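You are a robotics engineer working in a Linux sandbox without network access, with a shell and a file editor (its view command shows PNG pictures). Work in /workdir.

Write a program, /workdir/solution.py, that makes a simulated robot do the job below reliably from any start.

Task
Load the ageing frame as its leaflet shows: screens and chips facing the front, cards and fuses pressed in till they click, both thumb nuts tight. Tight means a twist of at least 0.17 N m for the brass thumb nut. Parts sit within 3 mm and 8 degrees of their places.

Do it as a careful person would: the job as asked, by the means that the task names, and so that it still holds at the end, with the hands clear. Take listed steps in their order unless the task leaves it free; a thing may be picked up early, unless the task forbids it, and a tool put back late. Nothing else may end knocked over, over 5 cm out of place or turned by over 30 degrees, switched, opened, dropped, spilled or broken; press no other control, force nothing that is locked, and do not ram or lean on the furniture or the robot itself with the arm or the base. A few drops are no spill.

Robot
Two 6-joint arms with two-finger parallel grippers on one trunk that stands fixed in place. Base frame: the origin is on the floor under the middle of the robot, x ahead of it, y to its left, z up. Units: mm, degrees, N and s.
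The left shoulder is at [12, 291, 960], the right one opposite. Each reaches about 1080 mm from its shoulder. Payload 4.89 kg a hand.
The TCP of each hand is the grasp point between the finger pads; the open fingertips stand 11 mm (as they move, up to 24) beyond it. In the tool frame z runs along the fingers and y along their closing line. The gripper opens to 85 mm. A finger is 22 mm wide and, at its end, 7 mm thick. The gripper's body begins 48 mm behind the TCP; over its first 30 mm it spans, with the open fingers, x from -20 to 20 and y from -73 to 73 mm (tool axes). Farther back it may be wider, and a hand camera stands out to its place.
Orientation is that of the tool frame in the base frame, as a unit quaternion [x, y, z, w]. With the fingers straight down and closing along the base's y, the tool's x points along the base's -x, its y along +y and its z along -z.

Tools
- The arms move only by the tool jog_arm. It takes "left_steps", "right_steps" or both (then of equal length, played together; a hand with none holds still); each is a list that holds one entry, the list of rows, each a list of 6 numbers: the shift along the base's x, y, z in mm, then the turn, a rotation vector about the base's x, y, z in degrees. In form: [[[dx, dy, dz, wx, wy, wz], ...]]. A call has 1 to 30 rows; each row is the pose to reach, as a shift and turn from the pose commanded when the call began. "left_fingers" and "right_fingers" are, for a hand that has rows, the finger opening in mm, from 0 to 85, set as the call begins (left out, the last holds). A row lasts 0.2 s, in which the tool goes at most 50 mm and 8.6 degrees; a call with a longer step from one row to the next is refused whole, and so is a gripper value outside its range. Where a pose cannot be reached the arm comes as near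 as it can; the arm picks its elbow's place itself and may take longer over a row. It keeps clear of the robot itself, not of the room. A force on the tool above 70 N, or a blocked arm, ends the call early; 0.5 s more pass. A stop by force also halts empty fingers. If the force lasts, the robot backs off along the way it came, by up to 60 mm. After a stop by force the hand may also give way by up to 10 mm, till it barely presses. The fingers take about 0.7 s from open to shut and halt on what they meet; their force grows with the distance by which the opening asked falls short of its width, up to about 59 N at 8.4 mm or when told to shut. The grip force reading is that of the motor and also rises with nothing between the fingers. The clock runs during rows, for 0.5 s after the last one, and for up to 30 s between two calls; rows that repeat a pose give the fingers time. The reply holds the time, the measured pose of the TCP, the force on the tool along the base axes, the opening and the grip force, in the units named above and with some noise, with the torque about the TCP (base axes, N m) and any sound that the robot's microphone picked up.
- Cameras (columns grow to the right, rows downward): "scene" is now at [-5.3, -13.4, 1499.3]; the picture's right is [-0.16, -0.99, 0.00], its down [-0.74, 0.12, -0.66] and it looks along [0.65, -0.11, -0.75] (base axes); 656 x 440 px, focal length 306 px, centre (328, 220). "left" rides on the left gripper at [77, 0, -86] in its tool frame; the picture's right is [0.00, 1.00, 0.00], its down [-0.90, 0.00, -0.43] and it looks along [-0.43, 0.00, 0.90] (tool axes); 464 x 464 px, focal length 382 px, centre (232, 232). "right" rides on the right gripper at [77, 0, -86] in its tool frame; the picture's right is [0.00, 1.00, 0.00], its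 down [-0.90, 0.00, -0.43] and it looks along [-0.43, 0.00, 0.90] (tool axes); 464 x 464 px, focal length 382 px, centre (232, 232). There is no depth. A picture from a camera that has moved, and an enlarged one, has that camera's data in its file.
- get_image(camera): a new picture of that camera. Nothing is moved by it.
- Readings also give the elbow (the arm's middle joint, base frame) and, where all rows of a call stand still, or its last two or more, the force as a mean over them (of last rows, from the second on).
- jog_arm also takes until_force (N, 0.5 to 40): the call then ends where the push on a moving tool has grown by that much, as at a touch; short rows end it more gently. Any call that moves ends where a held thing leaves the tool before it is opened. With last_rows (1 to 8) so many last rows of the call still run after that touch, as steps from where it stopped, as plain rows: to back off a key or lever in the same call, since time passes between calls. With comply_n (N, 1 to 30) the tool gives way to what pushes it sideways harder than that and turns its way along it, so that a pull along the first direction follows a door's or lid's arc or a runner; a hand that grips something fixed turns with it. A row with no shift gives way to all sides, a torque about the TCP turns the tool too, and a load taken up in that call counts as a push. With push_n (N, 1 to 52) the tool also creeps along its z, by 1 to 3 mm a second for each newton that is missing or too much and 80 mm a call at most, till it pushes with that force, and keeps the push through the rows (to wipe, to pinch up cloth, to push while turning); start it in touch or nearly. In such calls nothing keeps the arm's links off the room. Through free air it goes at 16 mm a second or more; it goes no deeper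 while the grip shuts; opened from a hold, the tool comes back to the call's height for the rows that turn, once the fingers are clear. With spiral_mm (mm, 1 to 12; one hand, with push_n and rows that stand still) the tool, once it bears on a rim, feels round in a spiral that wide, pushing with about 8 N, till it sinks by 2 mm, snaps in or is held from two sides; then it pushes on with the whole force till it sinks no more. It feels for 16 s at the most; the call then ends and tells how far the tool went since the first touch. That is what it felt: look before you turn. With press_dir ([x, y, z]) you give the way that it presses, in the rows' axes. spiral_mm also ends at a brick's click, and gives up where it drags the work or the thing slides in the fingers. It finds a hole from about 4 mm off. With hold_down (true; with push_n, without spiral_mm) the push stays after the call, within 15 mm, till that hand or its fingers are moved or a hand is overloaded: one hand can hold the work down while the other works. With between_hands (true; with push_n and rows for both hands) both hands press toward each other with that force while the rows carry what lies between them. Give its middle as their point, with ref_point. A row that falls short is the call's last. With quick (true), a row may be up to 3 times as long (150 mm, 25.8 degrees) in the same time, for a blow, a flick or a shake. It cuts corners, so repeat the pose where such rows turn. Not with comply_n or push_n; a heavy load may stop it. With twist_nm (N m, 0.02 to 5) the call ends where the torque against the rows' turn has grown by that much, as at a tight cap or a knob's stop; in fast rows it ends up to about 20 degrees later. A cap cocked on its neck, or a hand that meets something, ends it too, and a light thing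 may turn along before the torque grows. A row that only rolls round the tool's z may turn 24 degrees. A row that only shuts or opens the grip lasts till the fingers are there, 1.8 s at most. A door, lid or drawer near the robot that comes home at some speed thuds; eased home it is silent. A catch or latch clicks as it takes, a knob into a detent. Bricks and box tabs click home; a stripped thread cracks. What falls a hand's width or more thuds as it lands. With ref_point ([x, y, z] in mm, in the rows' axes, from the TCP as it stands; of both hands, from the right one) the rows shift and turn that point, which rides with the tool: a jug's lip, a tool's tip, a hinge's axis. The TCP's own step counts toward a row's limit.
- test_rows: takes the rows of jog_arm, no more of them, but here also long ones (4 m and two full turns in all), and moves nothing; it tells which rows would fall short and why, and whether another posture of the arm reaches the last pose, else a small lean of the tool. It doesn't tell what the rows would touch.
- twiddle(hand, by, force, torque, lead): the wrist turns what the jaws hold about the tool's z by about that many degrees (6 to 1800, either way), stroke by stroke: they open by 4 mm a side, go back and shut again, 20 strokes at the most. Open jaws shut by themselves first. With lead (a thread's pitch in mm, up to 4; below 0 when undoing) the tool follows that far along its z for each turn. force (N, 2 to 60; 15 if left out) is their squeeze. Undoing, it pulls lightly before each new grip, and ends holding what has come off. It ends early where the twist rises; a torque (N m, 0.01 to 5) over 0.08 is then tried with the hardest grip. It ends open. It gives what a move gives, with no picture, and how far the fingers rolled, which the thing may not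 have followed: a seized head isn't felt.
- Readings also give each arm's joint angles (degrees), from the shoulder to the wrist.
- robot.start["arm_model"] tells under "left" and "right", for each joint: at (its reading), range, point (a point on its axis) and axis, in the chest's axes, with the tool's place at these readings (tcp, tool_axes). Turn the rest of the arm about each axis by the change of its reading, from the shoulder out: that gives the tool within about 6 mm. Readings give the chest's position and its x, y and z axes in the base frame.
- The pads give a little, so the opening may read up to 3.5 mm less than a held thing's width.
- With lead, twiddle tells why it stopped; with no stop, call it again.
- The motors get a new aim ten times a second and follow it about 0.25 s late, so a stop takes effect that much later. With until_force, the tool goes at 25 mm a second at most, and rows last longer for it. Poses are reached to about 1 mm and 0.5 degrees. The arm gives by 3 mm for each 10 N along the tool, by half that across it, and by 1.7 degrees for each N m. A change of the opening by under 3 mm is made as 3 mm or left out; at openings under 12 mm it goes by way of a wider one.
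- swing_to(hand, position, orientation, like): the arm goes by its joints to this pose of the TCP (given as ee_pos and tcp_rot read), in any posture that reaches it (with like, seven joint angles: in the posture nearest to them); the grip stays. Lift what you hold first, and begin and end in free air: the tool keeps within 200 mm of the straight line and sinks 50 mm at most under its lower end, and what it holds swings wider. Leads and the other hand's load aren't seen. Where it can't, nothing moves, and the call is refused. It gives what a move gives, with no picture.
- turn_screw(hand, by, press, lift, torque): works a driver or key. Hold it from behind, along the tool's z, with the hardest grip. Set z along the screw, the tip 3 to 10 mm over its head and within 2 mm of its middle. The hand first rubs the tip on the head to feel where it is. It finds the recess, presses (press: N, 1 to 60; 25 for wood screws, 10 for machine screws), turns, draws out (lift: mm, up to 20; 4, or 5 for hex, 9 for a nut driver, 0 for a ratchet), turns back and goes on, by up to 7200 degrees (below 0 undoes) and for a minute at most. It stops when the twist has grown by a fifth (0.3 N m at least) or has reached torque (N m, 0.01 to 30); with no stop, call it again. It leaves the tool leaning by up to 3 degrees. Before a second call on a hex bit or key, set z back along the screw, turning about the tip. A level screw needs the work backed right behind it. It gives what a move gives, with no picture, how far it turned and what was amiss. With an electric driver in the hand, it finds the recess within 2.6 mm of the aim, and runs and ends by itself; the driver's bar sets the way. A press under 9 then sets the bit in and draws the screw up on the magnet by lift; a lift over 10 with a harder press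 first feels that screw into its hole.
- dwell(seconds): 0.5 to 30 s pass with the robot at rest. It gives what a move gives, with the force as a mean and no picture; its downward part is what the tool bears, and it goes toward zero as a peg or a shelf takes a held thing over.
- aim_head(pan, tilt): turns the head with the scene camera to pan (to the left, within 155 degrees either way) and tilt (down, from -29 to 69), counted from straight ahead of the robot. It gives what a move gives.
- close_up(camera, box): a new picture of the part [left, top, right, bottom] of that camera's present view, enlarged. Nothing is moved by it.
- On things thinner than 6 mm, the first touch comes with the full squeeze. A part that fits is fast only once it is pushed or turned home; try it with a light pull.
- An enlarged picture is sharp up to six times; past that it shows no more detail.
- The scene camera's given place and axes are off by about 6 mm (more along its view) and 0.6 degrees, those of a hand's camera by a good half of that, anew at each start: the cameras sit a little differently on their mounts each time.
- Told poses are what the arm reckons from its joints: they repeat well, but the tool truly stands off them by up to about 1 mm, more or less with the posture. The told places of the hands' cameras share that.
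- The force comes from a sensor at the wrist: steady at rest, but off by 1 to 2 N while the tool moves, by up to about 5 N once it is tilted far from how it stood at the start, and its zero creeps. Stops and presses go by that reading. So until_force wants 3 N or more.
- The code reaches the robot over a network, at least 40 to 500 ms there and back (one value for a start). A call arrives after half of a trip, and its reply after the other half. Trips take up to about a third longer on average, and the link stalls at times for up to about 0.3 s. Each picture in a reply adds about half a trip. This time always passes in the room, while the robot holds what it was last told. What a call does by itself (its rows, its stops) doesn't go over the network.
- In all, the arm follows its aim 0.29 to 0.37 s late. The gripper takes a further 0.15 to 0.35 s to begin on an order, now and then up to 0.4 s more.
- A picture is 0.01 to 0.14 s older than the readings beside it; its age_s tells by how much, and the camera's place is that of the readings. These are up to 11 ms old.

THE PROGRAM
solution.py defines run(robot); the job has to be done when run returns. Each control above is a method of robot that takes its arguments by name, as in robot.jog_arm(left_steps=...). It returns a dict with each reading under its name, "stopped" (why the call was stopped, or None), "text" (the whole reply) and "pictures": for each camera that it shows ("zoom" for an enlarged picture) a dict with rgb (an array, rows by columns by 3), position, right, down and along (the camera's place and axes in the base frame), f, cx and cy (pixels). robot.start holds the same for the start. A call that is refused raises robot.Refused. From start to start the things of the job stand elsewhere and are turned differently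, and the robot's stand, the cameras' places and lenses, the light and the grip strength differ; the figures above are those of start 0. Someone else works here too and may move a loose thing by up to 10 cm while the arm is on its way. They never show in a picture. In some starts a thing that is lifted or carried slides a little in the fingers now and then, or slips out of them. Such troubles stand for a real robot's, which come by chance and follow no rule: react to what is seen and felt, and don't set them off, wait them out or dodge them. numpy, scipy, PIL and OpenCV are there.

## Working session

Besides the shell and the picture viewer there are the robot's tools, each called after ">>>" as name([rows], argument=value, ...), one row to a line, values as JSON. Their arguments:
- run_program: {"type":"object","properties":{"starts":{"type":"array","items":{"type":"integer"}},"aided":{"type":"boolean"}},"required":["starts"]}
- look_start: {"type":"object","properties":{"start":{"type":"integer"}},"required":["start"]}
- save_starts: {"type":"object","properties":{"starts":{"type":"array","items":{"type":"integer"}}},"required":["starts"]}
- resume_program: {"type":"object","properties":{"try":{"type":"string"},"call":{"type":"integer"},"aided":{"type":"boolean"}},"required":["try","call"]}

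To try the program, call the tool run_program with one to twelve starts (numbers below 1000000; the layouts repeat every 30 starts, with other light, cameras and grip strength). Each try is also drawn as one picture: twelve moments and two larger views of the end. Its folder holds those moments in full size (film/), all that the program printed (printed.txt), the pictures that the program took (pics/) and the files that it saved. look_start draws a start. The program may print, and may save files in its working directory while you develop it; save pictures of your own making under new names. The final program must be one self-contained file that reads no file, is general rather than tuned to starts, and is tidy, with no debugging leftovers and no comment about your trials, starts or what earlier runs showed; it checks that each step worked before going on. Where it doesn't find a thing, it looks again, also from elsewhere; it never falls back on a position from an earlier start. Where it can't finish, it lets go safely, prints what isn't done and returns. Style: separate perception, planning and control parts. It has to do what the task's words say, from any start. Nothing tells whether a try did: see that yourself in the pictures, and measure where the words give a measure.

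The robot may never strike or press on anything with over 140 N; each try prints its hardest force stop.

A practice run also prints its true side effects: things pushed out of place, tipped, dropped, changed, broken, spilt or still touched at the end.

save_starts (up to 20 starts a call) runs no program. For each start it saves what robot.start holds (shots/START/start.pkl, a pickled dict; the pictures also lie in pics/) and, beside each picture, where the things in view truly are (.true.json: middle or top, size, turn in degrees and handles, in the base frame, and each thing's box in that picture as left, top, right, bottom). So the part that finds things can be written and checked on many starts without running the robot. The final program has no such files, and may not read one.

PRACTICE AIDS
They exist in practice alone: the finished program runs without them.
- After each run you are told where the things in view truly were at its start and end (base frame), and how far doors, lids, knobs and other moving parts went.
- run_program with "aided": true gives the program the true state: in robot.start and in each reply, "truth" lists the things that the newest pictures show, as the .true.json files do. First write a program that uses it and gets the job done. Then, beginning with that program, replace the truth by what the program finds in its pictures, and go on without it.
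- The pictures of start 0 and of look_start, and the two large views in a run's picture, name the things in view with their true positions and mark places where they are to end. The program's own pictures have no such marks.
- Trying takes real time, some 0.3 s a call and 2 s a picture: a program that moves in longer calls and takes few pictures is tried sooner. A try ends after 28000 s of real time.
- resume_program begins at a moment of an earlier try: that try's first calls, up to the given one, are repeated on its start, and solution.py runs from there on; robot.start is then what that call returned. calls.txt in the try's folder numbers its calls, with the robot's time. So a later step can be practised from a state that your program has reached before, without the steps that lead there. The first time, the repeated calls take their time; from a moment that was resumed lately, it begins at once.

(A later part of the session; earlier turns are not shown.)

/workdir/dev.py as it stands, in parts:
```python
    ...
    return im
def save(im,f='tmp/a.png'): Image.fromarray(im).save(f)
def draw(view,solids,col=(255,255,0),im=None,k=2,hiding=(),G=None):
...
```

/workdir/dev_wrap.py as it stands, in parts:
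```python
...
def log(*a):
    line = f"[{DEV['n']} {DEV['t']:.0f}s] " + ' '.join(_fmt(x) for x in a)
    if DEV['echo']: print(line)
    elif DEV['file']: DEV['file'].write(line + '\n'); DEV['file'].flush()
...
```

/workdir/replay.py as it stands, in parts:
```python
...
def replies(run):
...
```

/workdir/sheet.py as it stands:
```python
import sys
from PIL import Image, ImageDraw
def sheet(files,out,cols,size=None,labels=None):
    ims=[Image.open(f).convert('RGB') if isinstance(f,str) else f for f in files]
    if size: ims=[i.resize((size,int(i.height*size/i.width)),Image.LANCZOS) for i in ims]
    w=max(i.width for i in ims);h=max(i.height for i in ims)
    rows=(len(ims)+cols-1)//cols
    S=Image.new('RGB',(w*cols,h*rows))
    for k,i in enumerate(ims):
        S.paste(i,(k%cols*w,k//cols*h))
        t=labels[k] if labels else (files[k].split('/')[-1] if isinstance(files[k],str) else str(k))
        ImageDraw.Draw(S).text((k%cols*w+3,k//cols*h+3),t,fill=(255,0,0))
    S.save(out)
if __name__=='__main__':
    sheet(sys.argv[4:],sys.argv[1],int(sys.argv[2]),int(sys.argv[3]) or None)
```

```bash
cd /workdir; cat > lg.sh <<'E'
#!/bin/bash
# lg.sh run from to [width]: the log between two calls
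awk -v a=$2 -v b=$3 '{n=substr($1,2)+0; if ($1 !~ /^\[/ || (n>=a && n<=b)) print}' /workdir/runs/$(printf %03d $1)_*/log.txt | sed 's/\(right\|left\) joints allow[^|]*//; s/(right hand): the force on the tool changed by as much as was asked; the commanded pose now lies on the row.s line, as far along as the tool got//; s/jog_arm //; s/right_fingers/f/; s/\.00\b//g; s/  */ /g' | cut -c1-${4:-260}
E
chmod +x lg.sh; ./lg.sh 13 12 400 | grep -v 'travel\|found\| > [rl] .*F[^|]*$' | cut -c1-230 | head -150
```

```text
[12 20s] frame by hand [ 684.45 -185.29 768. ] -45 0.73
[12 20s] calibrated right [ 683.55 -185.13 768.21] -45.09 {values:[-0.76 -0.53 0.21 -0.09 2.54 0.28 3.02 0.22 -0.04 0.12], support:0.96, misfit:0.09, count:1337}
[17 26s] planned blue pattern card 0.02
[17 26s] MOVE blue pattern card right ((0, 0, 39), 0, 0, 4.50) 0.09
[19 34s] sighted blue pattern card [212.53 86.9 -23.98 1.54 0.05 -0.28] [ 2.93 0.12 0.01 0.32 -0.25 -0.49] 0.99 0.14
[23 41s] held vs nominal [ 0.25 0.21 -0.1 0.1 0.11 -0.06]
[27 46s] in hand [ 0. 0.37 0.04 -0.43 -0.19 0.16] 0.90 0.15 62
[27 46s] in hand [-0.19 0.01 -0.17 -0.09 0.51 -0.02] 0.45 0.09 26
[27 46s] in hand [-0.42 0.35 0.12 -0.46 -0.31 0.13] 0.70 0.16 87
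[28 48s] above [-88.24 63.41 9.67 -0.08 0.08 0.04]
[29 51s] > r 14 {until_force:4} [665.7 -78.2 824.4] F [ 0. -0.2 1.2] M [ 0.01 -0.02 0.01] w 8.10 g 58.90 | stopped in row 13 
[29 51s] contact [-88.1 62.99 1.07 -0.08 0.08 0.04] [0. 0.4 0.6]
[30 53s] > r 4 {push_n:12, press_dir:(0, 0, -1)} [665.8 -78.2 823.2] F [-3.3 -1.8 10.2] M [-0.07 -0.09 -0.04] w 8.10 g 59 | heard: snap
[30 53s] push 12 [-87.74 62.94 -0.13 -0.2 -0.22 0.04] [-3.3 -1.2 9.6]
[34 57s] seated [-88.68 62.72 0.76 -0.55 0.25 0.16] 0.95
[34 57s] ((blue pattern card, [-86.85 63.21 21.79], (768, 812), -45, 0))
[34 57s] planned green driver card 0.04
[34 57s] MOVE green driver card right ((0, 0, 39), 0, 0, 4.50) 0.09
[36 60s] sighted green driver card [212.61 155.5 -23.96 2.38 0.02 0.01] [ 3.56 0.76 0.03 0.92 -0.9 -0.12] 1 0.08
[40 67s] held vs nominal [ 0.4 -0.42 0.09 -0. -0.22 -0.1 ]
[44 71s] in hand [ 0.12 0.06 0.44 0.4 -0.18 0.14] 0.92 0.21 74
[44 71s] in hand [ 0.22 0.12 -0.39 -0.01 -1.02 0.03] 0.59 0.07 21
[44 71s] in hand [ 0.26 0.09 0.27 0.42 -0.28 0.11] 0.79 0.19 95
[45 74s] above [-31.49 63.89 9.82 0.17 0.09 0.21]
[46 76s] > r 14 {until_force:4} [ 706. -118.4 828.6] F [-0.4 -0.4 0. ] M [0.03 0. 0.01] w 8.10 g 58.70 | stopped in row 8 
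[46 76s] contact [-31.8 63.3 5.12 0.07 0.04 0.21] [-0.3 0.1 -0.2]
[47 78s] > r 4 {push_n:10, press_dir:(0, 0, -1), spiral_mm:2.50} [ 705.6 -118.2 823.1] F [ 0.8 -0.7 0.4] M [0.05 0.06 0. ] w 8.10 g 59.10 | the right tool went since the first touch: [-0.2, 0.2, -0.8] | heard: snap | stopped in ro
[47 78s] spiral [-32.24 62.91 -0.38 -0.19 0.06 0.06] [ 0.9 -0.2 0.2]
[48 79s] push 12 [-32.17 62.98 -0.38 -0.19 0.06 0.06] [-2.8 -1.1 12.5]
[49 81s] push 25 [-32.24 63.05 -0.38 -0.19 0.06 0.06] [-6.1 -2.6 24.8]
[50 83s] push 50 [-32.18 63.19 -0.38 -0.04 0. 0.06] [-13.3 -4.9 49.9]
[54 88s] seated [-31.88 63.05 0.32 -0.05 -0.39 0.22] 0.94
[54 88s] ((green driver card, [-31.69 63.3 21.79], (768, 812), -45, 0))
[54 88s] planned green driver card 0.04
[54 88s] MOVE green driver card right ((0, 0, 39), 0, 0, 4.50) 0.10
[56 90s] sighted green driver card [212.7 53.17 -23.97 2.16 0.03 -0.01] [ 2.76 0.2 0.02 0.66 -0.63 -0.11] 1 0.08
[60 97s] held vs nominal [-0.17 0.08 -0.98 0.24 0.14 0.18]
[64 102s] in hand [-0.96 0.15 -0.53 0.09 -0.11 0.15] 0.91 0.20 67
[64 102s] in hand [-0.45 0.06 -0.68 -0.04 0.3 0.01] 0.62 0.18 21
[64 102s] in hand [-0.67 0.16 -0.91 0.04 0.38 0.16] 0.84 0.19 89
[65 104s] above [11.33 63.25 8.5 0.07 0.43 0.01]
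[66 107s] > r 14 {until_force:4} [ 735.9 -149.1 823.2] F [ 0.1 -0.8 1.2] M [0.08 0.06 0.01] w 8.10 g 58.30 | stopped in row 12 
[66 107s] contact [12.26 62.82 0.91 0.14 -0.04 -0.1 ] [ 0.1 -0.8 0.9]
[67 109s] push 12 [12.41 62.96 0.51 0.14 -0.04 -0.25] [-2.3 -1.7 12.1]
[68 111s] > r 4 {push_n:25, press_dir:(0, 0, -1)} [ 736.3 -149. 821.8] F [-5. -2.9 25. ] M [0.11 0.46 0.01] w 8.10 g 58.40 | heard: snap
[68 111s] push 25 [12.23 63.19 -0.5 0.16 0.22 -0.1 ] [-5. -2.9 24.7]
[72 116s] seated [11.96 63. 0.29 -0.13 -0.09 0.02] 0.95
[72 116s] ((green driver card, [12.15 63.37 21.79], (768, 812), -45, 0))
[72 116s] planned green driver card 0.03
[72 116s] MOVE green driver card right ((0, 0, 39), 0, 0, 4.50) 0.11
[74 118s] sighted green driver card [212.83 120.99 -23.97 2.07 0.03 -0.01] [ 3.01 0.17 0.02 0.58 -0.56 -0.21] 1 0.07
[78 126s] held vs nominal [ 0.09 -0.75 -0.83 -0.28 0.16 0.07]
[82 130s] in hand [-0.46 0.17 -0.03 0.18 0.1 0.14] 0.96 0.14 67
[82 130s] in hand [-0.08 0.12 -0.62 -0.03 -0.15 -0. ] 0.59 0.13 20
[82 130s] in hand [-0.28 0.19 -0.28 0.18 0.23 0.13] 0.85 0.14 88
[83 132s] above [56.56 63.64 8.87 -0.05 -0.09 -0.07]
[84 135s] > r 14 {until_force:4} [ 767.8 -180.1 823.6] F [-0.1 -0.1 0.7] M [0.02 0.01 0.01] w 8.10 g 58.50 | stopped in row 13 
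[84 135s] contact [56.35 63.43 0.67 -0.05 -0.09 -0.07] [0.1 0.2 0.9]
[85 136s] > r 4 {push_n:12, press_dir:(0, 0, -1)} [ 767.5 -180. 822.3] F [-2.7 -0.9 10.7] M [0.03 0.17 0.01] w 8.10 g 58.40 | heard: snap
[85 136s] push 12 [56.01 63.14 -0.63 -0.2 -0.03 -0.07] [-2.5 -0.6 10.9]
[89 141s] seated [55.96 63.1 0.03 -0.36 0.02 -0.07] 0.94
[89 141s] ((green driver card, [56.69 64.15 21.79], (768, 812), -45, 0))
[89 141s] planned green driver card 0.03
[89 141s] MOVE green driver card right ((0, 0, 39), 0, 0, 4.50) 0.13
[91 144s] sighted green driver card [212.67 19.66 -23.95 2.96 0.03 0.05] [ 2.88 0.24 0.03 0.96 -0.94 -0.14] 1 0.05
[95 151s] held vs nominal [-0.49 -0.11 -0.38 0.29 -0.21 -0.03]
[99 155s] in hand [-0.59 0.13 0.09 0.18 0.38 0.14] 0.94 0.15 69
[99 155s] in hand [-1.06 -0.17 -0.14 -0.03 -0.3 -0.1 ] 0.62 0.10 21
[99 155s] in hand [-1.26 0.08 0.88 0.12 -0.41 0.06] 0.86 0.15 86
[100 157s] above [100.54 63.34 9.5 0.37 -0.09 -0. ]
[101 159s] > r 14 {until_force:4} [ 798.4 -211. 828.3] F [-0.5 -0.5 0.3] M [ 0.02 -0.11 0.01] w 8.10 g 59.20 | stopped in row 7 
[101 159s] contact [100.61 63.56 4.2 0.37 -0.09 -0. ] [-0.4 0.1 0.5]
[102 161s] > r 4 {push_n:12, press_dir:(0, 0, -1)} [ 798.6 -211.2 822.9] F [-2.9 -1.2 12.7] M [-0.06 0.14 0. ] w 8.10 g 58.80 | heard: snap
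[102 161s] push 12 [100.98 63.35 -1.2 0.15 -0.18 -0.11] [-2.8 -0.6 12.9]
[106 166s] seated [99.38 63.68 -0.11 -0.04 0.35 -0.03] 0.95
[106 166s] ((green driver card, [101.24 63.51 21.79], (768, 812), -45, 0))
[106 166s] planned fuse 0.05
[106 166s] MOVE fuse right ((0, 0, 14), 0, 0, 4) 0
[108 168s] sighted fuse [200.3 -36.14 -23.01 0. -0. -0.03] [ 1.08 0.1 -0. -0. -0. -0.65] 1 0.09
[112 175s] held vs nominal [ 0.55 0.09 -0.7 -0.11 0.04 -0.06]
[116 179s] in hand [ 0.05 0. 0.23 -0. 0.06 0. ] 0.93 0.07 15
[116 179s] in hand [0. 0. 0. 0. 0. 0.] 0 inf 0
[116 179s] in hand [ 0.04 0. 0.25 -0. 0.1 0. ] 1 0.08 16
[117 182s] above [-31.95 22.79 9.04 -0.1 0.06 -0.09]
[118 184s] > r 14 {until_force:4} [ 677.1 -146.2 808.7] F [-0.1 -0.1 0.1] M [ 0. -0.09 0.01] w 5.20 g 57.10 | stopped in row 7 
[118 184s] contact [-32.17 22.86 6.74 -0.1 0.06 -0.09] [ 0.8 0.4 -0.7]
[119 192s] > r 4 {push_n:10, press_dir:(0, 0, -1), spiral_mm:2.50} [ 676.6 -147.1 807.4] F [-0.1 1.5 -0.4] M [ 0.01 -0.03 0. ] w 5.20 g 56 | the right tool went since the first touch: [-0.7, -0.6, -1.0] | stopped in row 4 (right h
[119 192s] spiral [-32.33 22.78 5.46 1.44 0.82 -0.09] [ 0.8 2. -1.2]
[120 193s] push 12 [-32.22 22.82 5.46 1.27 0.63 -0.09] [-2.8 0.2 10.1]
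[121 195s] push 25 [-32.08 23.11 4.86 1.27 0.63 -0.09] [-6.8 -1.1 25.6]
[122 196s] > r 4 {push_n:50, press_dir:(0, 0, -1)} [ 677.5 -147.1 802.1] F [-9.6 -4.2 46. ] M [-0.1 0.21 0.01] w 5.20 g 56.40 | heard: snap
[122 196s] push 50 [-31.4 23.4 0.16 1.41 0.31 0.06] [-8.7 -3.7 45.2]
[126 201s] seated [-31.46 22.96 0.35 0.07 -0.47 0.15] 1
[126 201s] ((purple blade fuse, [-30.92 22.99 10.79], (769, 789), -45, 0))
[126 201s] planned clamp bar 0.07
[126 201s] MOVE clamp bar right ((0, 0, 1), 0, 0, 5) 1.83
[128 204s] sighted clamp bar [-11.61 128.21 -28. -0.01 0.04 -0.55] [-0.27 1.26 0.01 -0. -0. 0.01] 0.95 0.27
[132 212s] held vs nominal [ 0.38 0.14 -0.81 -0.24 0.02 -0.16]
[136 215s] in hand [0. 0. 0. 0. 0. 0.] 0 inf 0
[136 215s] in hand [-0.48 0.11 -0.39 0.04 0.42 -0.33] 1 0.15 77
[136 215s] in hand [-0.61 0.21 -0.24 0.04 0.4 -0.32] 0.98 0.15 82
[137 218s] above [ 0.5 63.12 62.34 0.11 0.34 0.23]
[138 223s] > r 24 {until_force:4} [ 727.8 -140.1 837.2] F [-0.3 -0.7 1.3] M [0.21 0.16 0.06] w 16.10 g 58.40 | stopped in row 23 
[138 223s] contact [-0.11 63.38 44.24 0.06 0.45 0.23] [ 0. -0.6 1.8]
[142 227s] seated [ 0.19 63.52 42.94 0.02 0.2 -0.22] 0.99
[142 227s] ((red clamp bar, [ 0.83 63.35 48.79], (813, 821), -45, 0), (green driver card, [12.15 63.37 21.79], (768, 812), -45, 0))
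[142 227s] planned thumb nut 0.84
[142 227s] MOVE thumb nut right ((0, 0, 4.50), 210, 0, 5) 0
[144 232s] sighted thumb nut [ 102.9 -134.26 -27.98 0. -0. 44.8 ] [-0.17 0.54 0.02 0. -0. -0.18] 0.94 0.12
[148 240s] held vs nominal [ 0.39 -0.3 -0.41 0.11 0.03 -0.05]
[153 252s] in hand [ 0.45 0.01 -0.47 -0.01 -0.35 0.01] 0.98 0.10 94
[153 252s] in hand [ 0.96 -0.11 -1.1 0. 0.09 0. ] 0.88 0.09 24
[153 252s] in hand [ 0.9 -0.01 -1.11 -0.01 0.32 0.01] 0.97 0.10 118
[154 254s] above [-133. 63.41 63.51 -0.15 -0.08 0.13]
[155 256s] > r 16 {until_force:4} [633.7 -46.4 855.4] F [-0.5 -0.4 0.6] M [-0.02 -0.09 0.01] w 23.10 g 58.90 | stopped in row 6 
[155 256s] contact [-132.71 62.98 60.01 -0.15 -0.08 0.13] [-0.1 -0.2 0.4]
[156 257s] push [-132.69 63.14 60.01 0.17 -0.12 0.15] [-2. -4. 2.3]
[157 323s] > twiddle r 0 {hand:right, by:1800, force:20, torque:0.25, lead:1} [633.9 -46.3 852.9] F [-0.5 0.6 0.2] M [-0.07 -0.08 0. ] w 34.30 g 0 fingers rolled: 1190.0 | strokes: 7
[157 323s] .1 | left_joint angles: [-21.1, -28.2, 0.0, 117.0, 88.8, 90.0, -21.2] | left_elbow: [-125.1, 341.2, 1335.1] | right_ee_pos: [633.9, -46.3, 852.9] | right_tcp_rot: [0.887, 0.462, 0.003, 0.004] | right_ft_force: [-0.5, 0.
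[157 323s] nut [-133.29 63.89 57.52 0.14 -0.74 70.1 ]
[161 327s] seated [-132.97 62.72 55.59 0.09 0.26 0.03] 0.88
[161 327s] ()
[161 327s] planned thumb nut 0.70
[161 327s] MOVE thumb nut right ((0, 0, 4.50), 210, 0, 5) 0
[163 330s] sighted thumb nut [ 47.26 -155.21 -27.99 0. -0. 44.57] [-0.3 0.33 0.02 0. -0. -0.45] 0.96 0.12
[167 338s] held vs nominal [-0.08 -0.14 -0.01 0.11 0.03 0.06]
[172 349s] in hand [-0.07 0.12 -0.43 -0.01 -0.42 -0.01] 0.99 0.12 94
[172 349s] in hand [-0.02 0.15 0.02 0. 0.28 -0. ] 0.76 0.09 20
[172 349s] in hand [-0.22 0.14 -0.23 0. -0.36 -0.01] 0.96 0.12 115
[173 351s] above [132.66 63.47 63.03 0.03 0.04 0.04]
[174 354s] > r 16 {until_force:4} [ 822.5 -234.6 855.4] F [-0.3 0.5 1.7] M [-0.16 -0.05 0.01] w 23.70 g 58.90 | stopped in row 8 
[174 354s] contact [133.09 63.33 59.13 0.03 0.04 0.04] [0.6 0.2 1.3]
[175 355s] push [133.13 63.37 59.13 0.1 -0.05 0.04] [0.5 0.4 3.1]
[176 424s] > twiddle r 0 {hand:right, by:1800, force:20, torque:0.25, lead:1} [ 822.8 -234.3 851.8] F [-0.8 0.2 0. ] M [-0.04 -0.12 0. ] w 35.90 g 0.10 fingers rolled: 1210.0 | strokes: 7
[176 424s] 2 | left_joint angles: [-21.1, -28.2, 0.0, 117.0, 88.8, 90.0, -21.2] | left_elbow: [-125.1, 341.2, 1335.1] | right_ee_pos: [822.8, -234.3, 851.8] | right_tcp_rot: [0.954, 0.298, 0.003, -0.001] | right_ft_force: [-0.8, 0
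[176 424s] nut [133.24 63.79 55.53 0.01 0.01 49.79]
[180 428s] seated [133.05 63.57 55.66 0.12 -0.36 -0.04] 0.89
[180 428s] ()
[180 428s] planned cradle 0.11
[180 428s] MOVE cradle right ((0, 0, 9), 0, 0, 4) 0
[182 432s] sighted cradle [-257.19 85.08 -28.02 -0. 0.02 -1.98] [-0.64 -0.02 -0.01 -0. 0.02 0.05] 0.99 0.09
[186 440s] held vs nominal [-0.09 -0.07 0.31 0.02 -0.24 0.15]
[190 446s] in hand [-0.33 0.51 0.62 0.05 -0.44 0.14] 0.93 0.09 100
[190 446s] in hand [ 0.08 0.05 -0.05 -0.06 0.04 0.02] 0.96 0.13 51
[190 446s] in hand [-0.42 0.52 0.86 0.03 0.17 0.08] 0.94 0.12 151
[191 448s] above [ 68.86 -20.64 10.03 0.31 -0.06 0.24]
[192 451s] > r 15 {until_force:4} [ 716.3 -247.9 794.9] F [-0.7 0.9 0.6] M [-0.05 -0.11 -0.01] w 20 g 58.80 | stopped in row 15 
[192 451s] contact [ 67.88 -20.51 -0.67 0.14 0.37 0.24] [-0.2 -0.2 0.3]
[196 456s] seated [ 67.51 -20.63 -0.38 0.15 -0.38 0.35] 0.96
[196 456s] ((brown module cradle, [ 68.14 -20.69 25.79], (768, 820), -45, 0))
```

View /workdir/runs/013_start0/film.png

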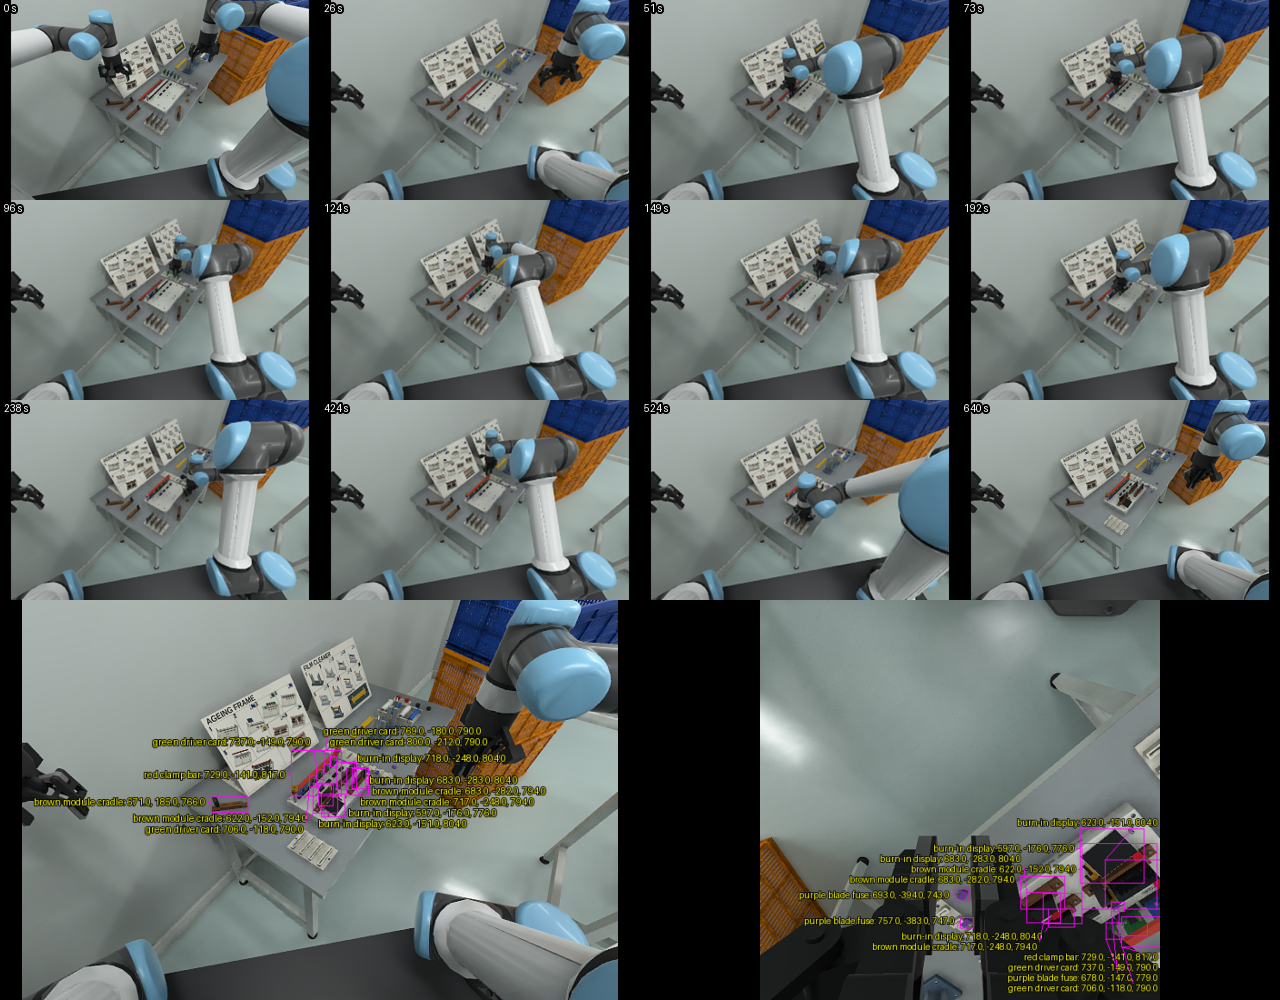

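```bash
cd /workdir; ./lg.sh 13 196 400 | grep -v 'travel\|found\| > [rl] .*F[^|]*$' | cut -c1-200 | grep -v 'held vs\|above' ; ./lg.sh 13 119 119 600; ./lg.sh 13 149 152; python3 - <<'E'
import replay
R=replay.replies(13)
for n,name,kw,r in R:
    if name=='twiddle': print({k:v for k,v in r.items() if not k.startswith(('left','right','chest','truth','text'))}); print(r['text'][-420:])
E
```

```text
[196 456s] seated [ 67.51 -20.63 -0.38 0.15 -0.38 0.35] 0.96
[196 456s] ((brown module cradle, [ 68.14 -20.69 25.79], (768, 820), -45, 0))
[196 456s] planned cradle 0.07
[196 456s] MOVE cradle right ((0, 0, 9), 0, 0, 4) 0
[198 463s] sighted cradle [ -77.65 -159.47 -28. 0.03 -0.04 -155.37] [-0.66 0.37 -0. -0.01 -0. 0.29] 0.99 0.11
[206 479s] in hand [-0.24 0.35 0.71 0.07 -0.54 0.03] 0.93 0.10 100
[206 479s] in hand [-0.11 -0. -0.02 -0.05 0.01 -0.03] 1 0.09 55
[206 479s] in hand [-0.33 0.35 0.86 0.04 0.32 0. ] 0.95 0.13 153
[208 485s] > r 15 {until_force:4} [ 620.1 -151.7 795.4] F [-0.4 0.4 1.2] M [-0.05 -0.06 0. ] w 20 g 58.70 | stopped in row 15 
[208 485s] contact [-68.16 -20.92 -0.16 0.11 0.26 0.06] [ 0.1 -0.5 1. ]
[212 490s] seated [-68.3 -20.87 -0.33 -0.19 -0.32 0.12] 0.95
[212 490s] ((brown module cradle, [-67.62 -20.91 25.79], (768, 820), -45, 0))
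[212 490s] planned cradle 0.12
[212 490s] MOVE cradle right ((0, 0, 9), 0, 0, 4) 1.28
[214 493s] sighted cradle [-229.56 170.37 -28. -0. 0.01 -1.75] [-0.18 -0.11 0. -0. 0.01 0.16] 0.99 0.09
[222 507s] in hand [ 0.57 0.36 0.62 0.08 -0.06 -0.01] 0.94 0.08 100
[222 507s] in hand [ 0.31 0.05 0.16 -0.05 0.21 0.08] 0.98 0.09 54
[222 507s] in hand [ 0.47 0.35 0.85 0.08 0.76 -0.02] 0.96 0.12 154
[224 513s] > r 15 {until_force:4} [ 682.8 -282.2 794.6] F [-0.7 0.6 2.1] M [-0.04 -0.07 0.01] w 20 g 58.80 | stopped in row 15 
[224 513s] contact [ 67.86 -68.69 -0.96 -0.01 0.29 -0.06] [-0.1 0.2 1.3]
[228 518s] seated [ 68.06 -68.75 -0.82 -0.01 -0.37 -0.06] 0.97
[228 518s] ((brown module cradle, [ 68.22 -68.77 25.79], (768, 820), -45, 0))
[228 518s] planned cradle 0.03
[228 518s] planned display 0.09
[228 518s] MOVE display right ((2, 0, 38), 0, 0, 5.50) 0
[230 521s] sighted display [-238.92 -138.22 -23.97 0.97 0. 0.12] [ 0.23 0.06 0.03 0.66 -0.66 0.15] 0.86 0.12
[238 534s] in hand [-0.01 0.37 0.08 0.05 -0.1 0.16] 0.94 0.14 30
[238 534s] in hand [ 0.56 0.18 -0.24 0.05 -0.19 0.1 ] 0.81 0.06 16
[238 534s] in hand [ 0.18 0.36 0.08 0.05 -0.26 0.18] 0.94 0.11 48
[240 540s] > r 18 {until_force:4} [ 712.8 -244.1 828.1] F [-1.2 1.1 2. ] M [-0.17 -0.12 0.01] w 2.10 g 52.30 | stopped in row 17 
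[240 540s] contact [ 60.08 -20.36 5.81 0.18 0.08 -0.12] [-0.7 0. 1. ]
[244 544s] seated [ 60.03 -21.13 4.98 -0.53 -0. -0.01] 0.92
[244 544s] ()
[244 544s] planned display 0.04
[244 544s] MOVE display right ((2, 0, 38), 180, 0, 5.50) 0.01
[246 550s] sighted display [-238.72 -70.26 -23.99 0.17 -0. -0.03] [ 0. 0. 0. 0. 0. -0.] 0 inf
[254 562s] in hand [0. 0. 0. 0. 0. 0.] 0 inf 0
[254 562s] in hand [-0.94 -0.32 -0.64 -0.09 -0.12 0.18] 1 0.07 18
[254 562s] in hand [-0.94 -0.32 -0.64 -0.09 -0.12 0.18] 1 0.07 18
[256 567s] > r 18 {until_force:4} [ 616.8 -148.5 828.5] F [-0.7 0.9 1.4] M [-0.14 -0.12 0.03] w 2.10 g 52.50 | stopped in row 16 
[256 567s] contact [-75.99 -21.1 6.93 -0.04 0.02 -0.12] [0.2 0.2 0.6]
[260 572s] seated [-76. -21. 5. 0. 0. 0.] 0
[260 572s] ()
[260 572s] planned display 0.03
[260 572s] MOVE display right ((2, 0, 38), 0, 0, 5.50) 0.02
[262 578s] sighted display [-238.81 -105.49 -24. -0.17 0. -0.06] [-0.63 -1.17 -0.01 -0.26 0.26 -0.02] 0.57 0.10
[270 590s] in hand [-0.06 0.34 0.06 0.06 -0.03 0.17] 0.84 0.16 27
[270 590s] in hand [ 0.46 0.13 -0.06 0.07 -0.22 0.09] 0.94 0.17 16
[270 590s] in hand [ 0.07 0.34 0.26 0.07 -0.3 0.19] 0.83 0.16 41
[272 595s] > r 18 {until_force:4} [ 678.3 -277.9 836.5] F [-0.1 0.6 0.1] M [-0.13 -0.06 0. ] w 2.10 g 52.50 | stopped in row 8 
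[272 595s] contact [ 60.01 -68.95 14.03 -0.11 -0.19 -0.02] [ 0.5 -0.6 -0.4]
[273 602s] > r 4 {push_n:10, press_dir:(0, 0, -1), spiral_mm:2.50} [ 677.5 -278.4 828.8] F [1. 0.4 0.8] M [-0.08 -0.08 0.05] w 2.10 g 52.10 | the right tool went since the first touch: [-1.3, -0.4, 0.
[273 602s] spiral [ 60.22 -68.85 6.33 0.93 -0.62 -1. ] [ 1.6 -0.8 0.3]
[277 606s] seated [ 60.02 -67.23 5.04 0.55 -0.01 0.1 ] 0.56
[277 606s] ()
[277 606s] planned display 0.02
[277 606s] MOVE display right ((2, 0, 38), 180, 0, 5.50) 0.03
[279 612s] sighted display [-239.24 -33.7 -24.01 -0.43 -0. 0.17] [ 1.51 1.89 -0.01 -0.52 0.52 0.15] 0.62 0.54
[287 624s] in hand [0. 0. 0. 0. 0. 0.] 0 inf 0
[287 624s] in hand [-0.58 -0.29 -0.65 -0.09 -0.17 0.14] 1 0.07 18
[287 624s] in hand [-0.58 -0.29 -0.65 -0.09 -0.17 0.14] 1 0.07 18
[289 630s] contact [-75.81 -68.7 1.04 0.05 -0.15 -0.18] [-0.7 0.2 0.3]
[293 635s] seated [-76. -69. 5. 0. 0. 0.] 0
[293 635s] ()
[119 192s] > r 4 {push_n:10, press_dir:(0, 0, -1), spiral_mm:2.50} [ 676.6 -147.1 807.4] F [-0.1 1.5 -0.4] M [ 0.01 -0.03 0. ] w 5.20 g 56 | the right tool went since the first touch: [-0.7, -0.6, -1.0] | stopped in row 4 (right hand): it sank and bears again, or is held from two sides; the commanded pose is now the measured one
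[119 192s] spiral [-32.33 22.78 5.46 1.44 0.82 -0.09] [ 0.8 2. -1.2]
[149 241s] > r 3 {} [ 660.7 -353. 798.4] F [-0.5 -0.5 -1. ] M [ 0.08 -0.08 -0.01] w 23.70 g 58.80 
[149 241s] travel right [634.48 -46.25 865.5 ] (50, 848.49)
[150 248s] > r 30 {} [ 658.7 -133.1 861. ] F [-0.8 -1. -0.3] M [ 0.14 -0.13 0. ] w 23.70 g 58.70 
[151 252s] > r 12 {} [634.2 -46. 865.9] F [-0.3 -0.8 -0.1] M [ 0.12 -0.06 -0.01] w 23.70 g 58.60 
{'stopped': None, 'time_s': 322.8, 'head pan, tilt': [-9.4, 48.8], 'fingers rolled': 1190.0, 'strokes': 7, 'pictures': {}}
04]
right_ft_force: [-0.5, 0.6, 0.2]
right_mean force: [-0.47, 0.51, 0.07]
right_moment: [-0.07, -0.08, 0.0]
right_grip_width: 34.3
right_gripper_force: 0.0
right_joint angles: [21.9, 34.8, 0.0, 88.4, 123.6, 90.5, 146.9]
right_elbow: [282.1, -323.0, 1309.0]
chest position: [-0.3, -0.1, 960.1]
chest axes: [[1.0, 0.0, 0.0], [0.0, 1.0, 0.0], [0.0, 0.0, 1.0]]
head pan, tilt: [-9.4, 48.8]
fingers rolled: 1190.0
strokes: 7
{'stopped': None, 'time_s': 423.7, 'head pan, tilt': [-9.4, 48.8], 'fingers rolled': 1210.0, 'strokes': 7, 'pictures': {}}
001]
right_ft_force: [-0.8, 0.2, 0.0]
right_mean force: [-0.61, 0.28, 0.31]
right_moment: [-0.04, -0.12, 0.0]
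right_grip_width: 35.9
right_gripper_force: 0.1
right_joint angles: [3.8, 47.3, 0.0, 66.0, 113.5, 89.9, 149.1]
right_elbow: [371.0, -391.9, 1248.0]
chest position: [-0.3, -0.1, 960.1]
chest axes: [[1.0, 0.0, 0.0], [0.0, 1.0, 0.0], [0.0, 0.0, 1.0]]
head pan, tilt: [-9.4, 48.8]
fingers rolled: 1210.0
strokes: 7
```

```bash
cd /workdir; cat > pic.py <<'E'
import sys,replay
from sheet import sheet
# pic.py run cols size call call ... : contact sheet of the pictures of these calls -> tmp/a.png
R={n:r for n,name,kw,r in replay.replies(sys.argv[1])}
ns=[int(a) for a in sys.argv[4:]]
fs=[(n,p['file']) for n in ns for p in R[n]['pictures'].values()]
sheet([f for n,f in fs],'tmp/a.png',int(sys.argv[2]),int(sys.argv[3]) or None,[str(n) for n,f in fs])
E
python3 pic.py 13 4 430 230 237 238 244 262 269 270 277 115 116 135 136 152 153 189 190
```

```text
(no output)
```

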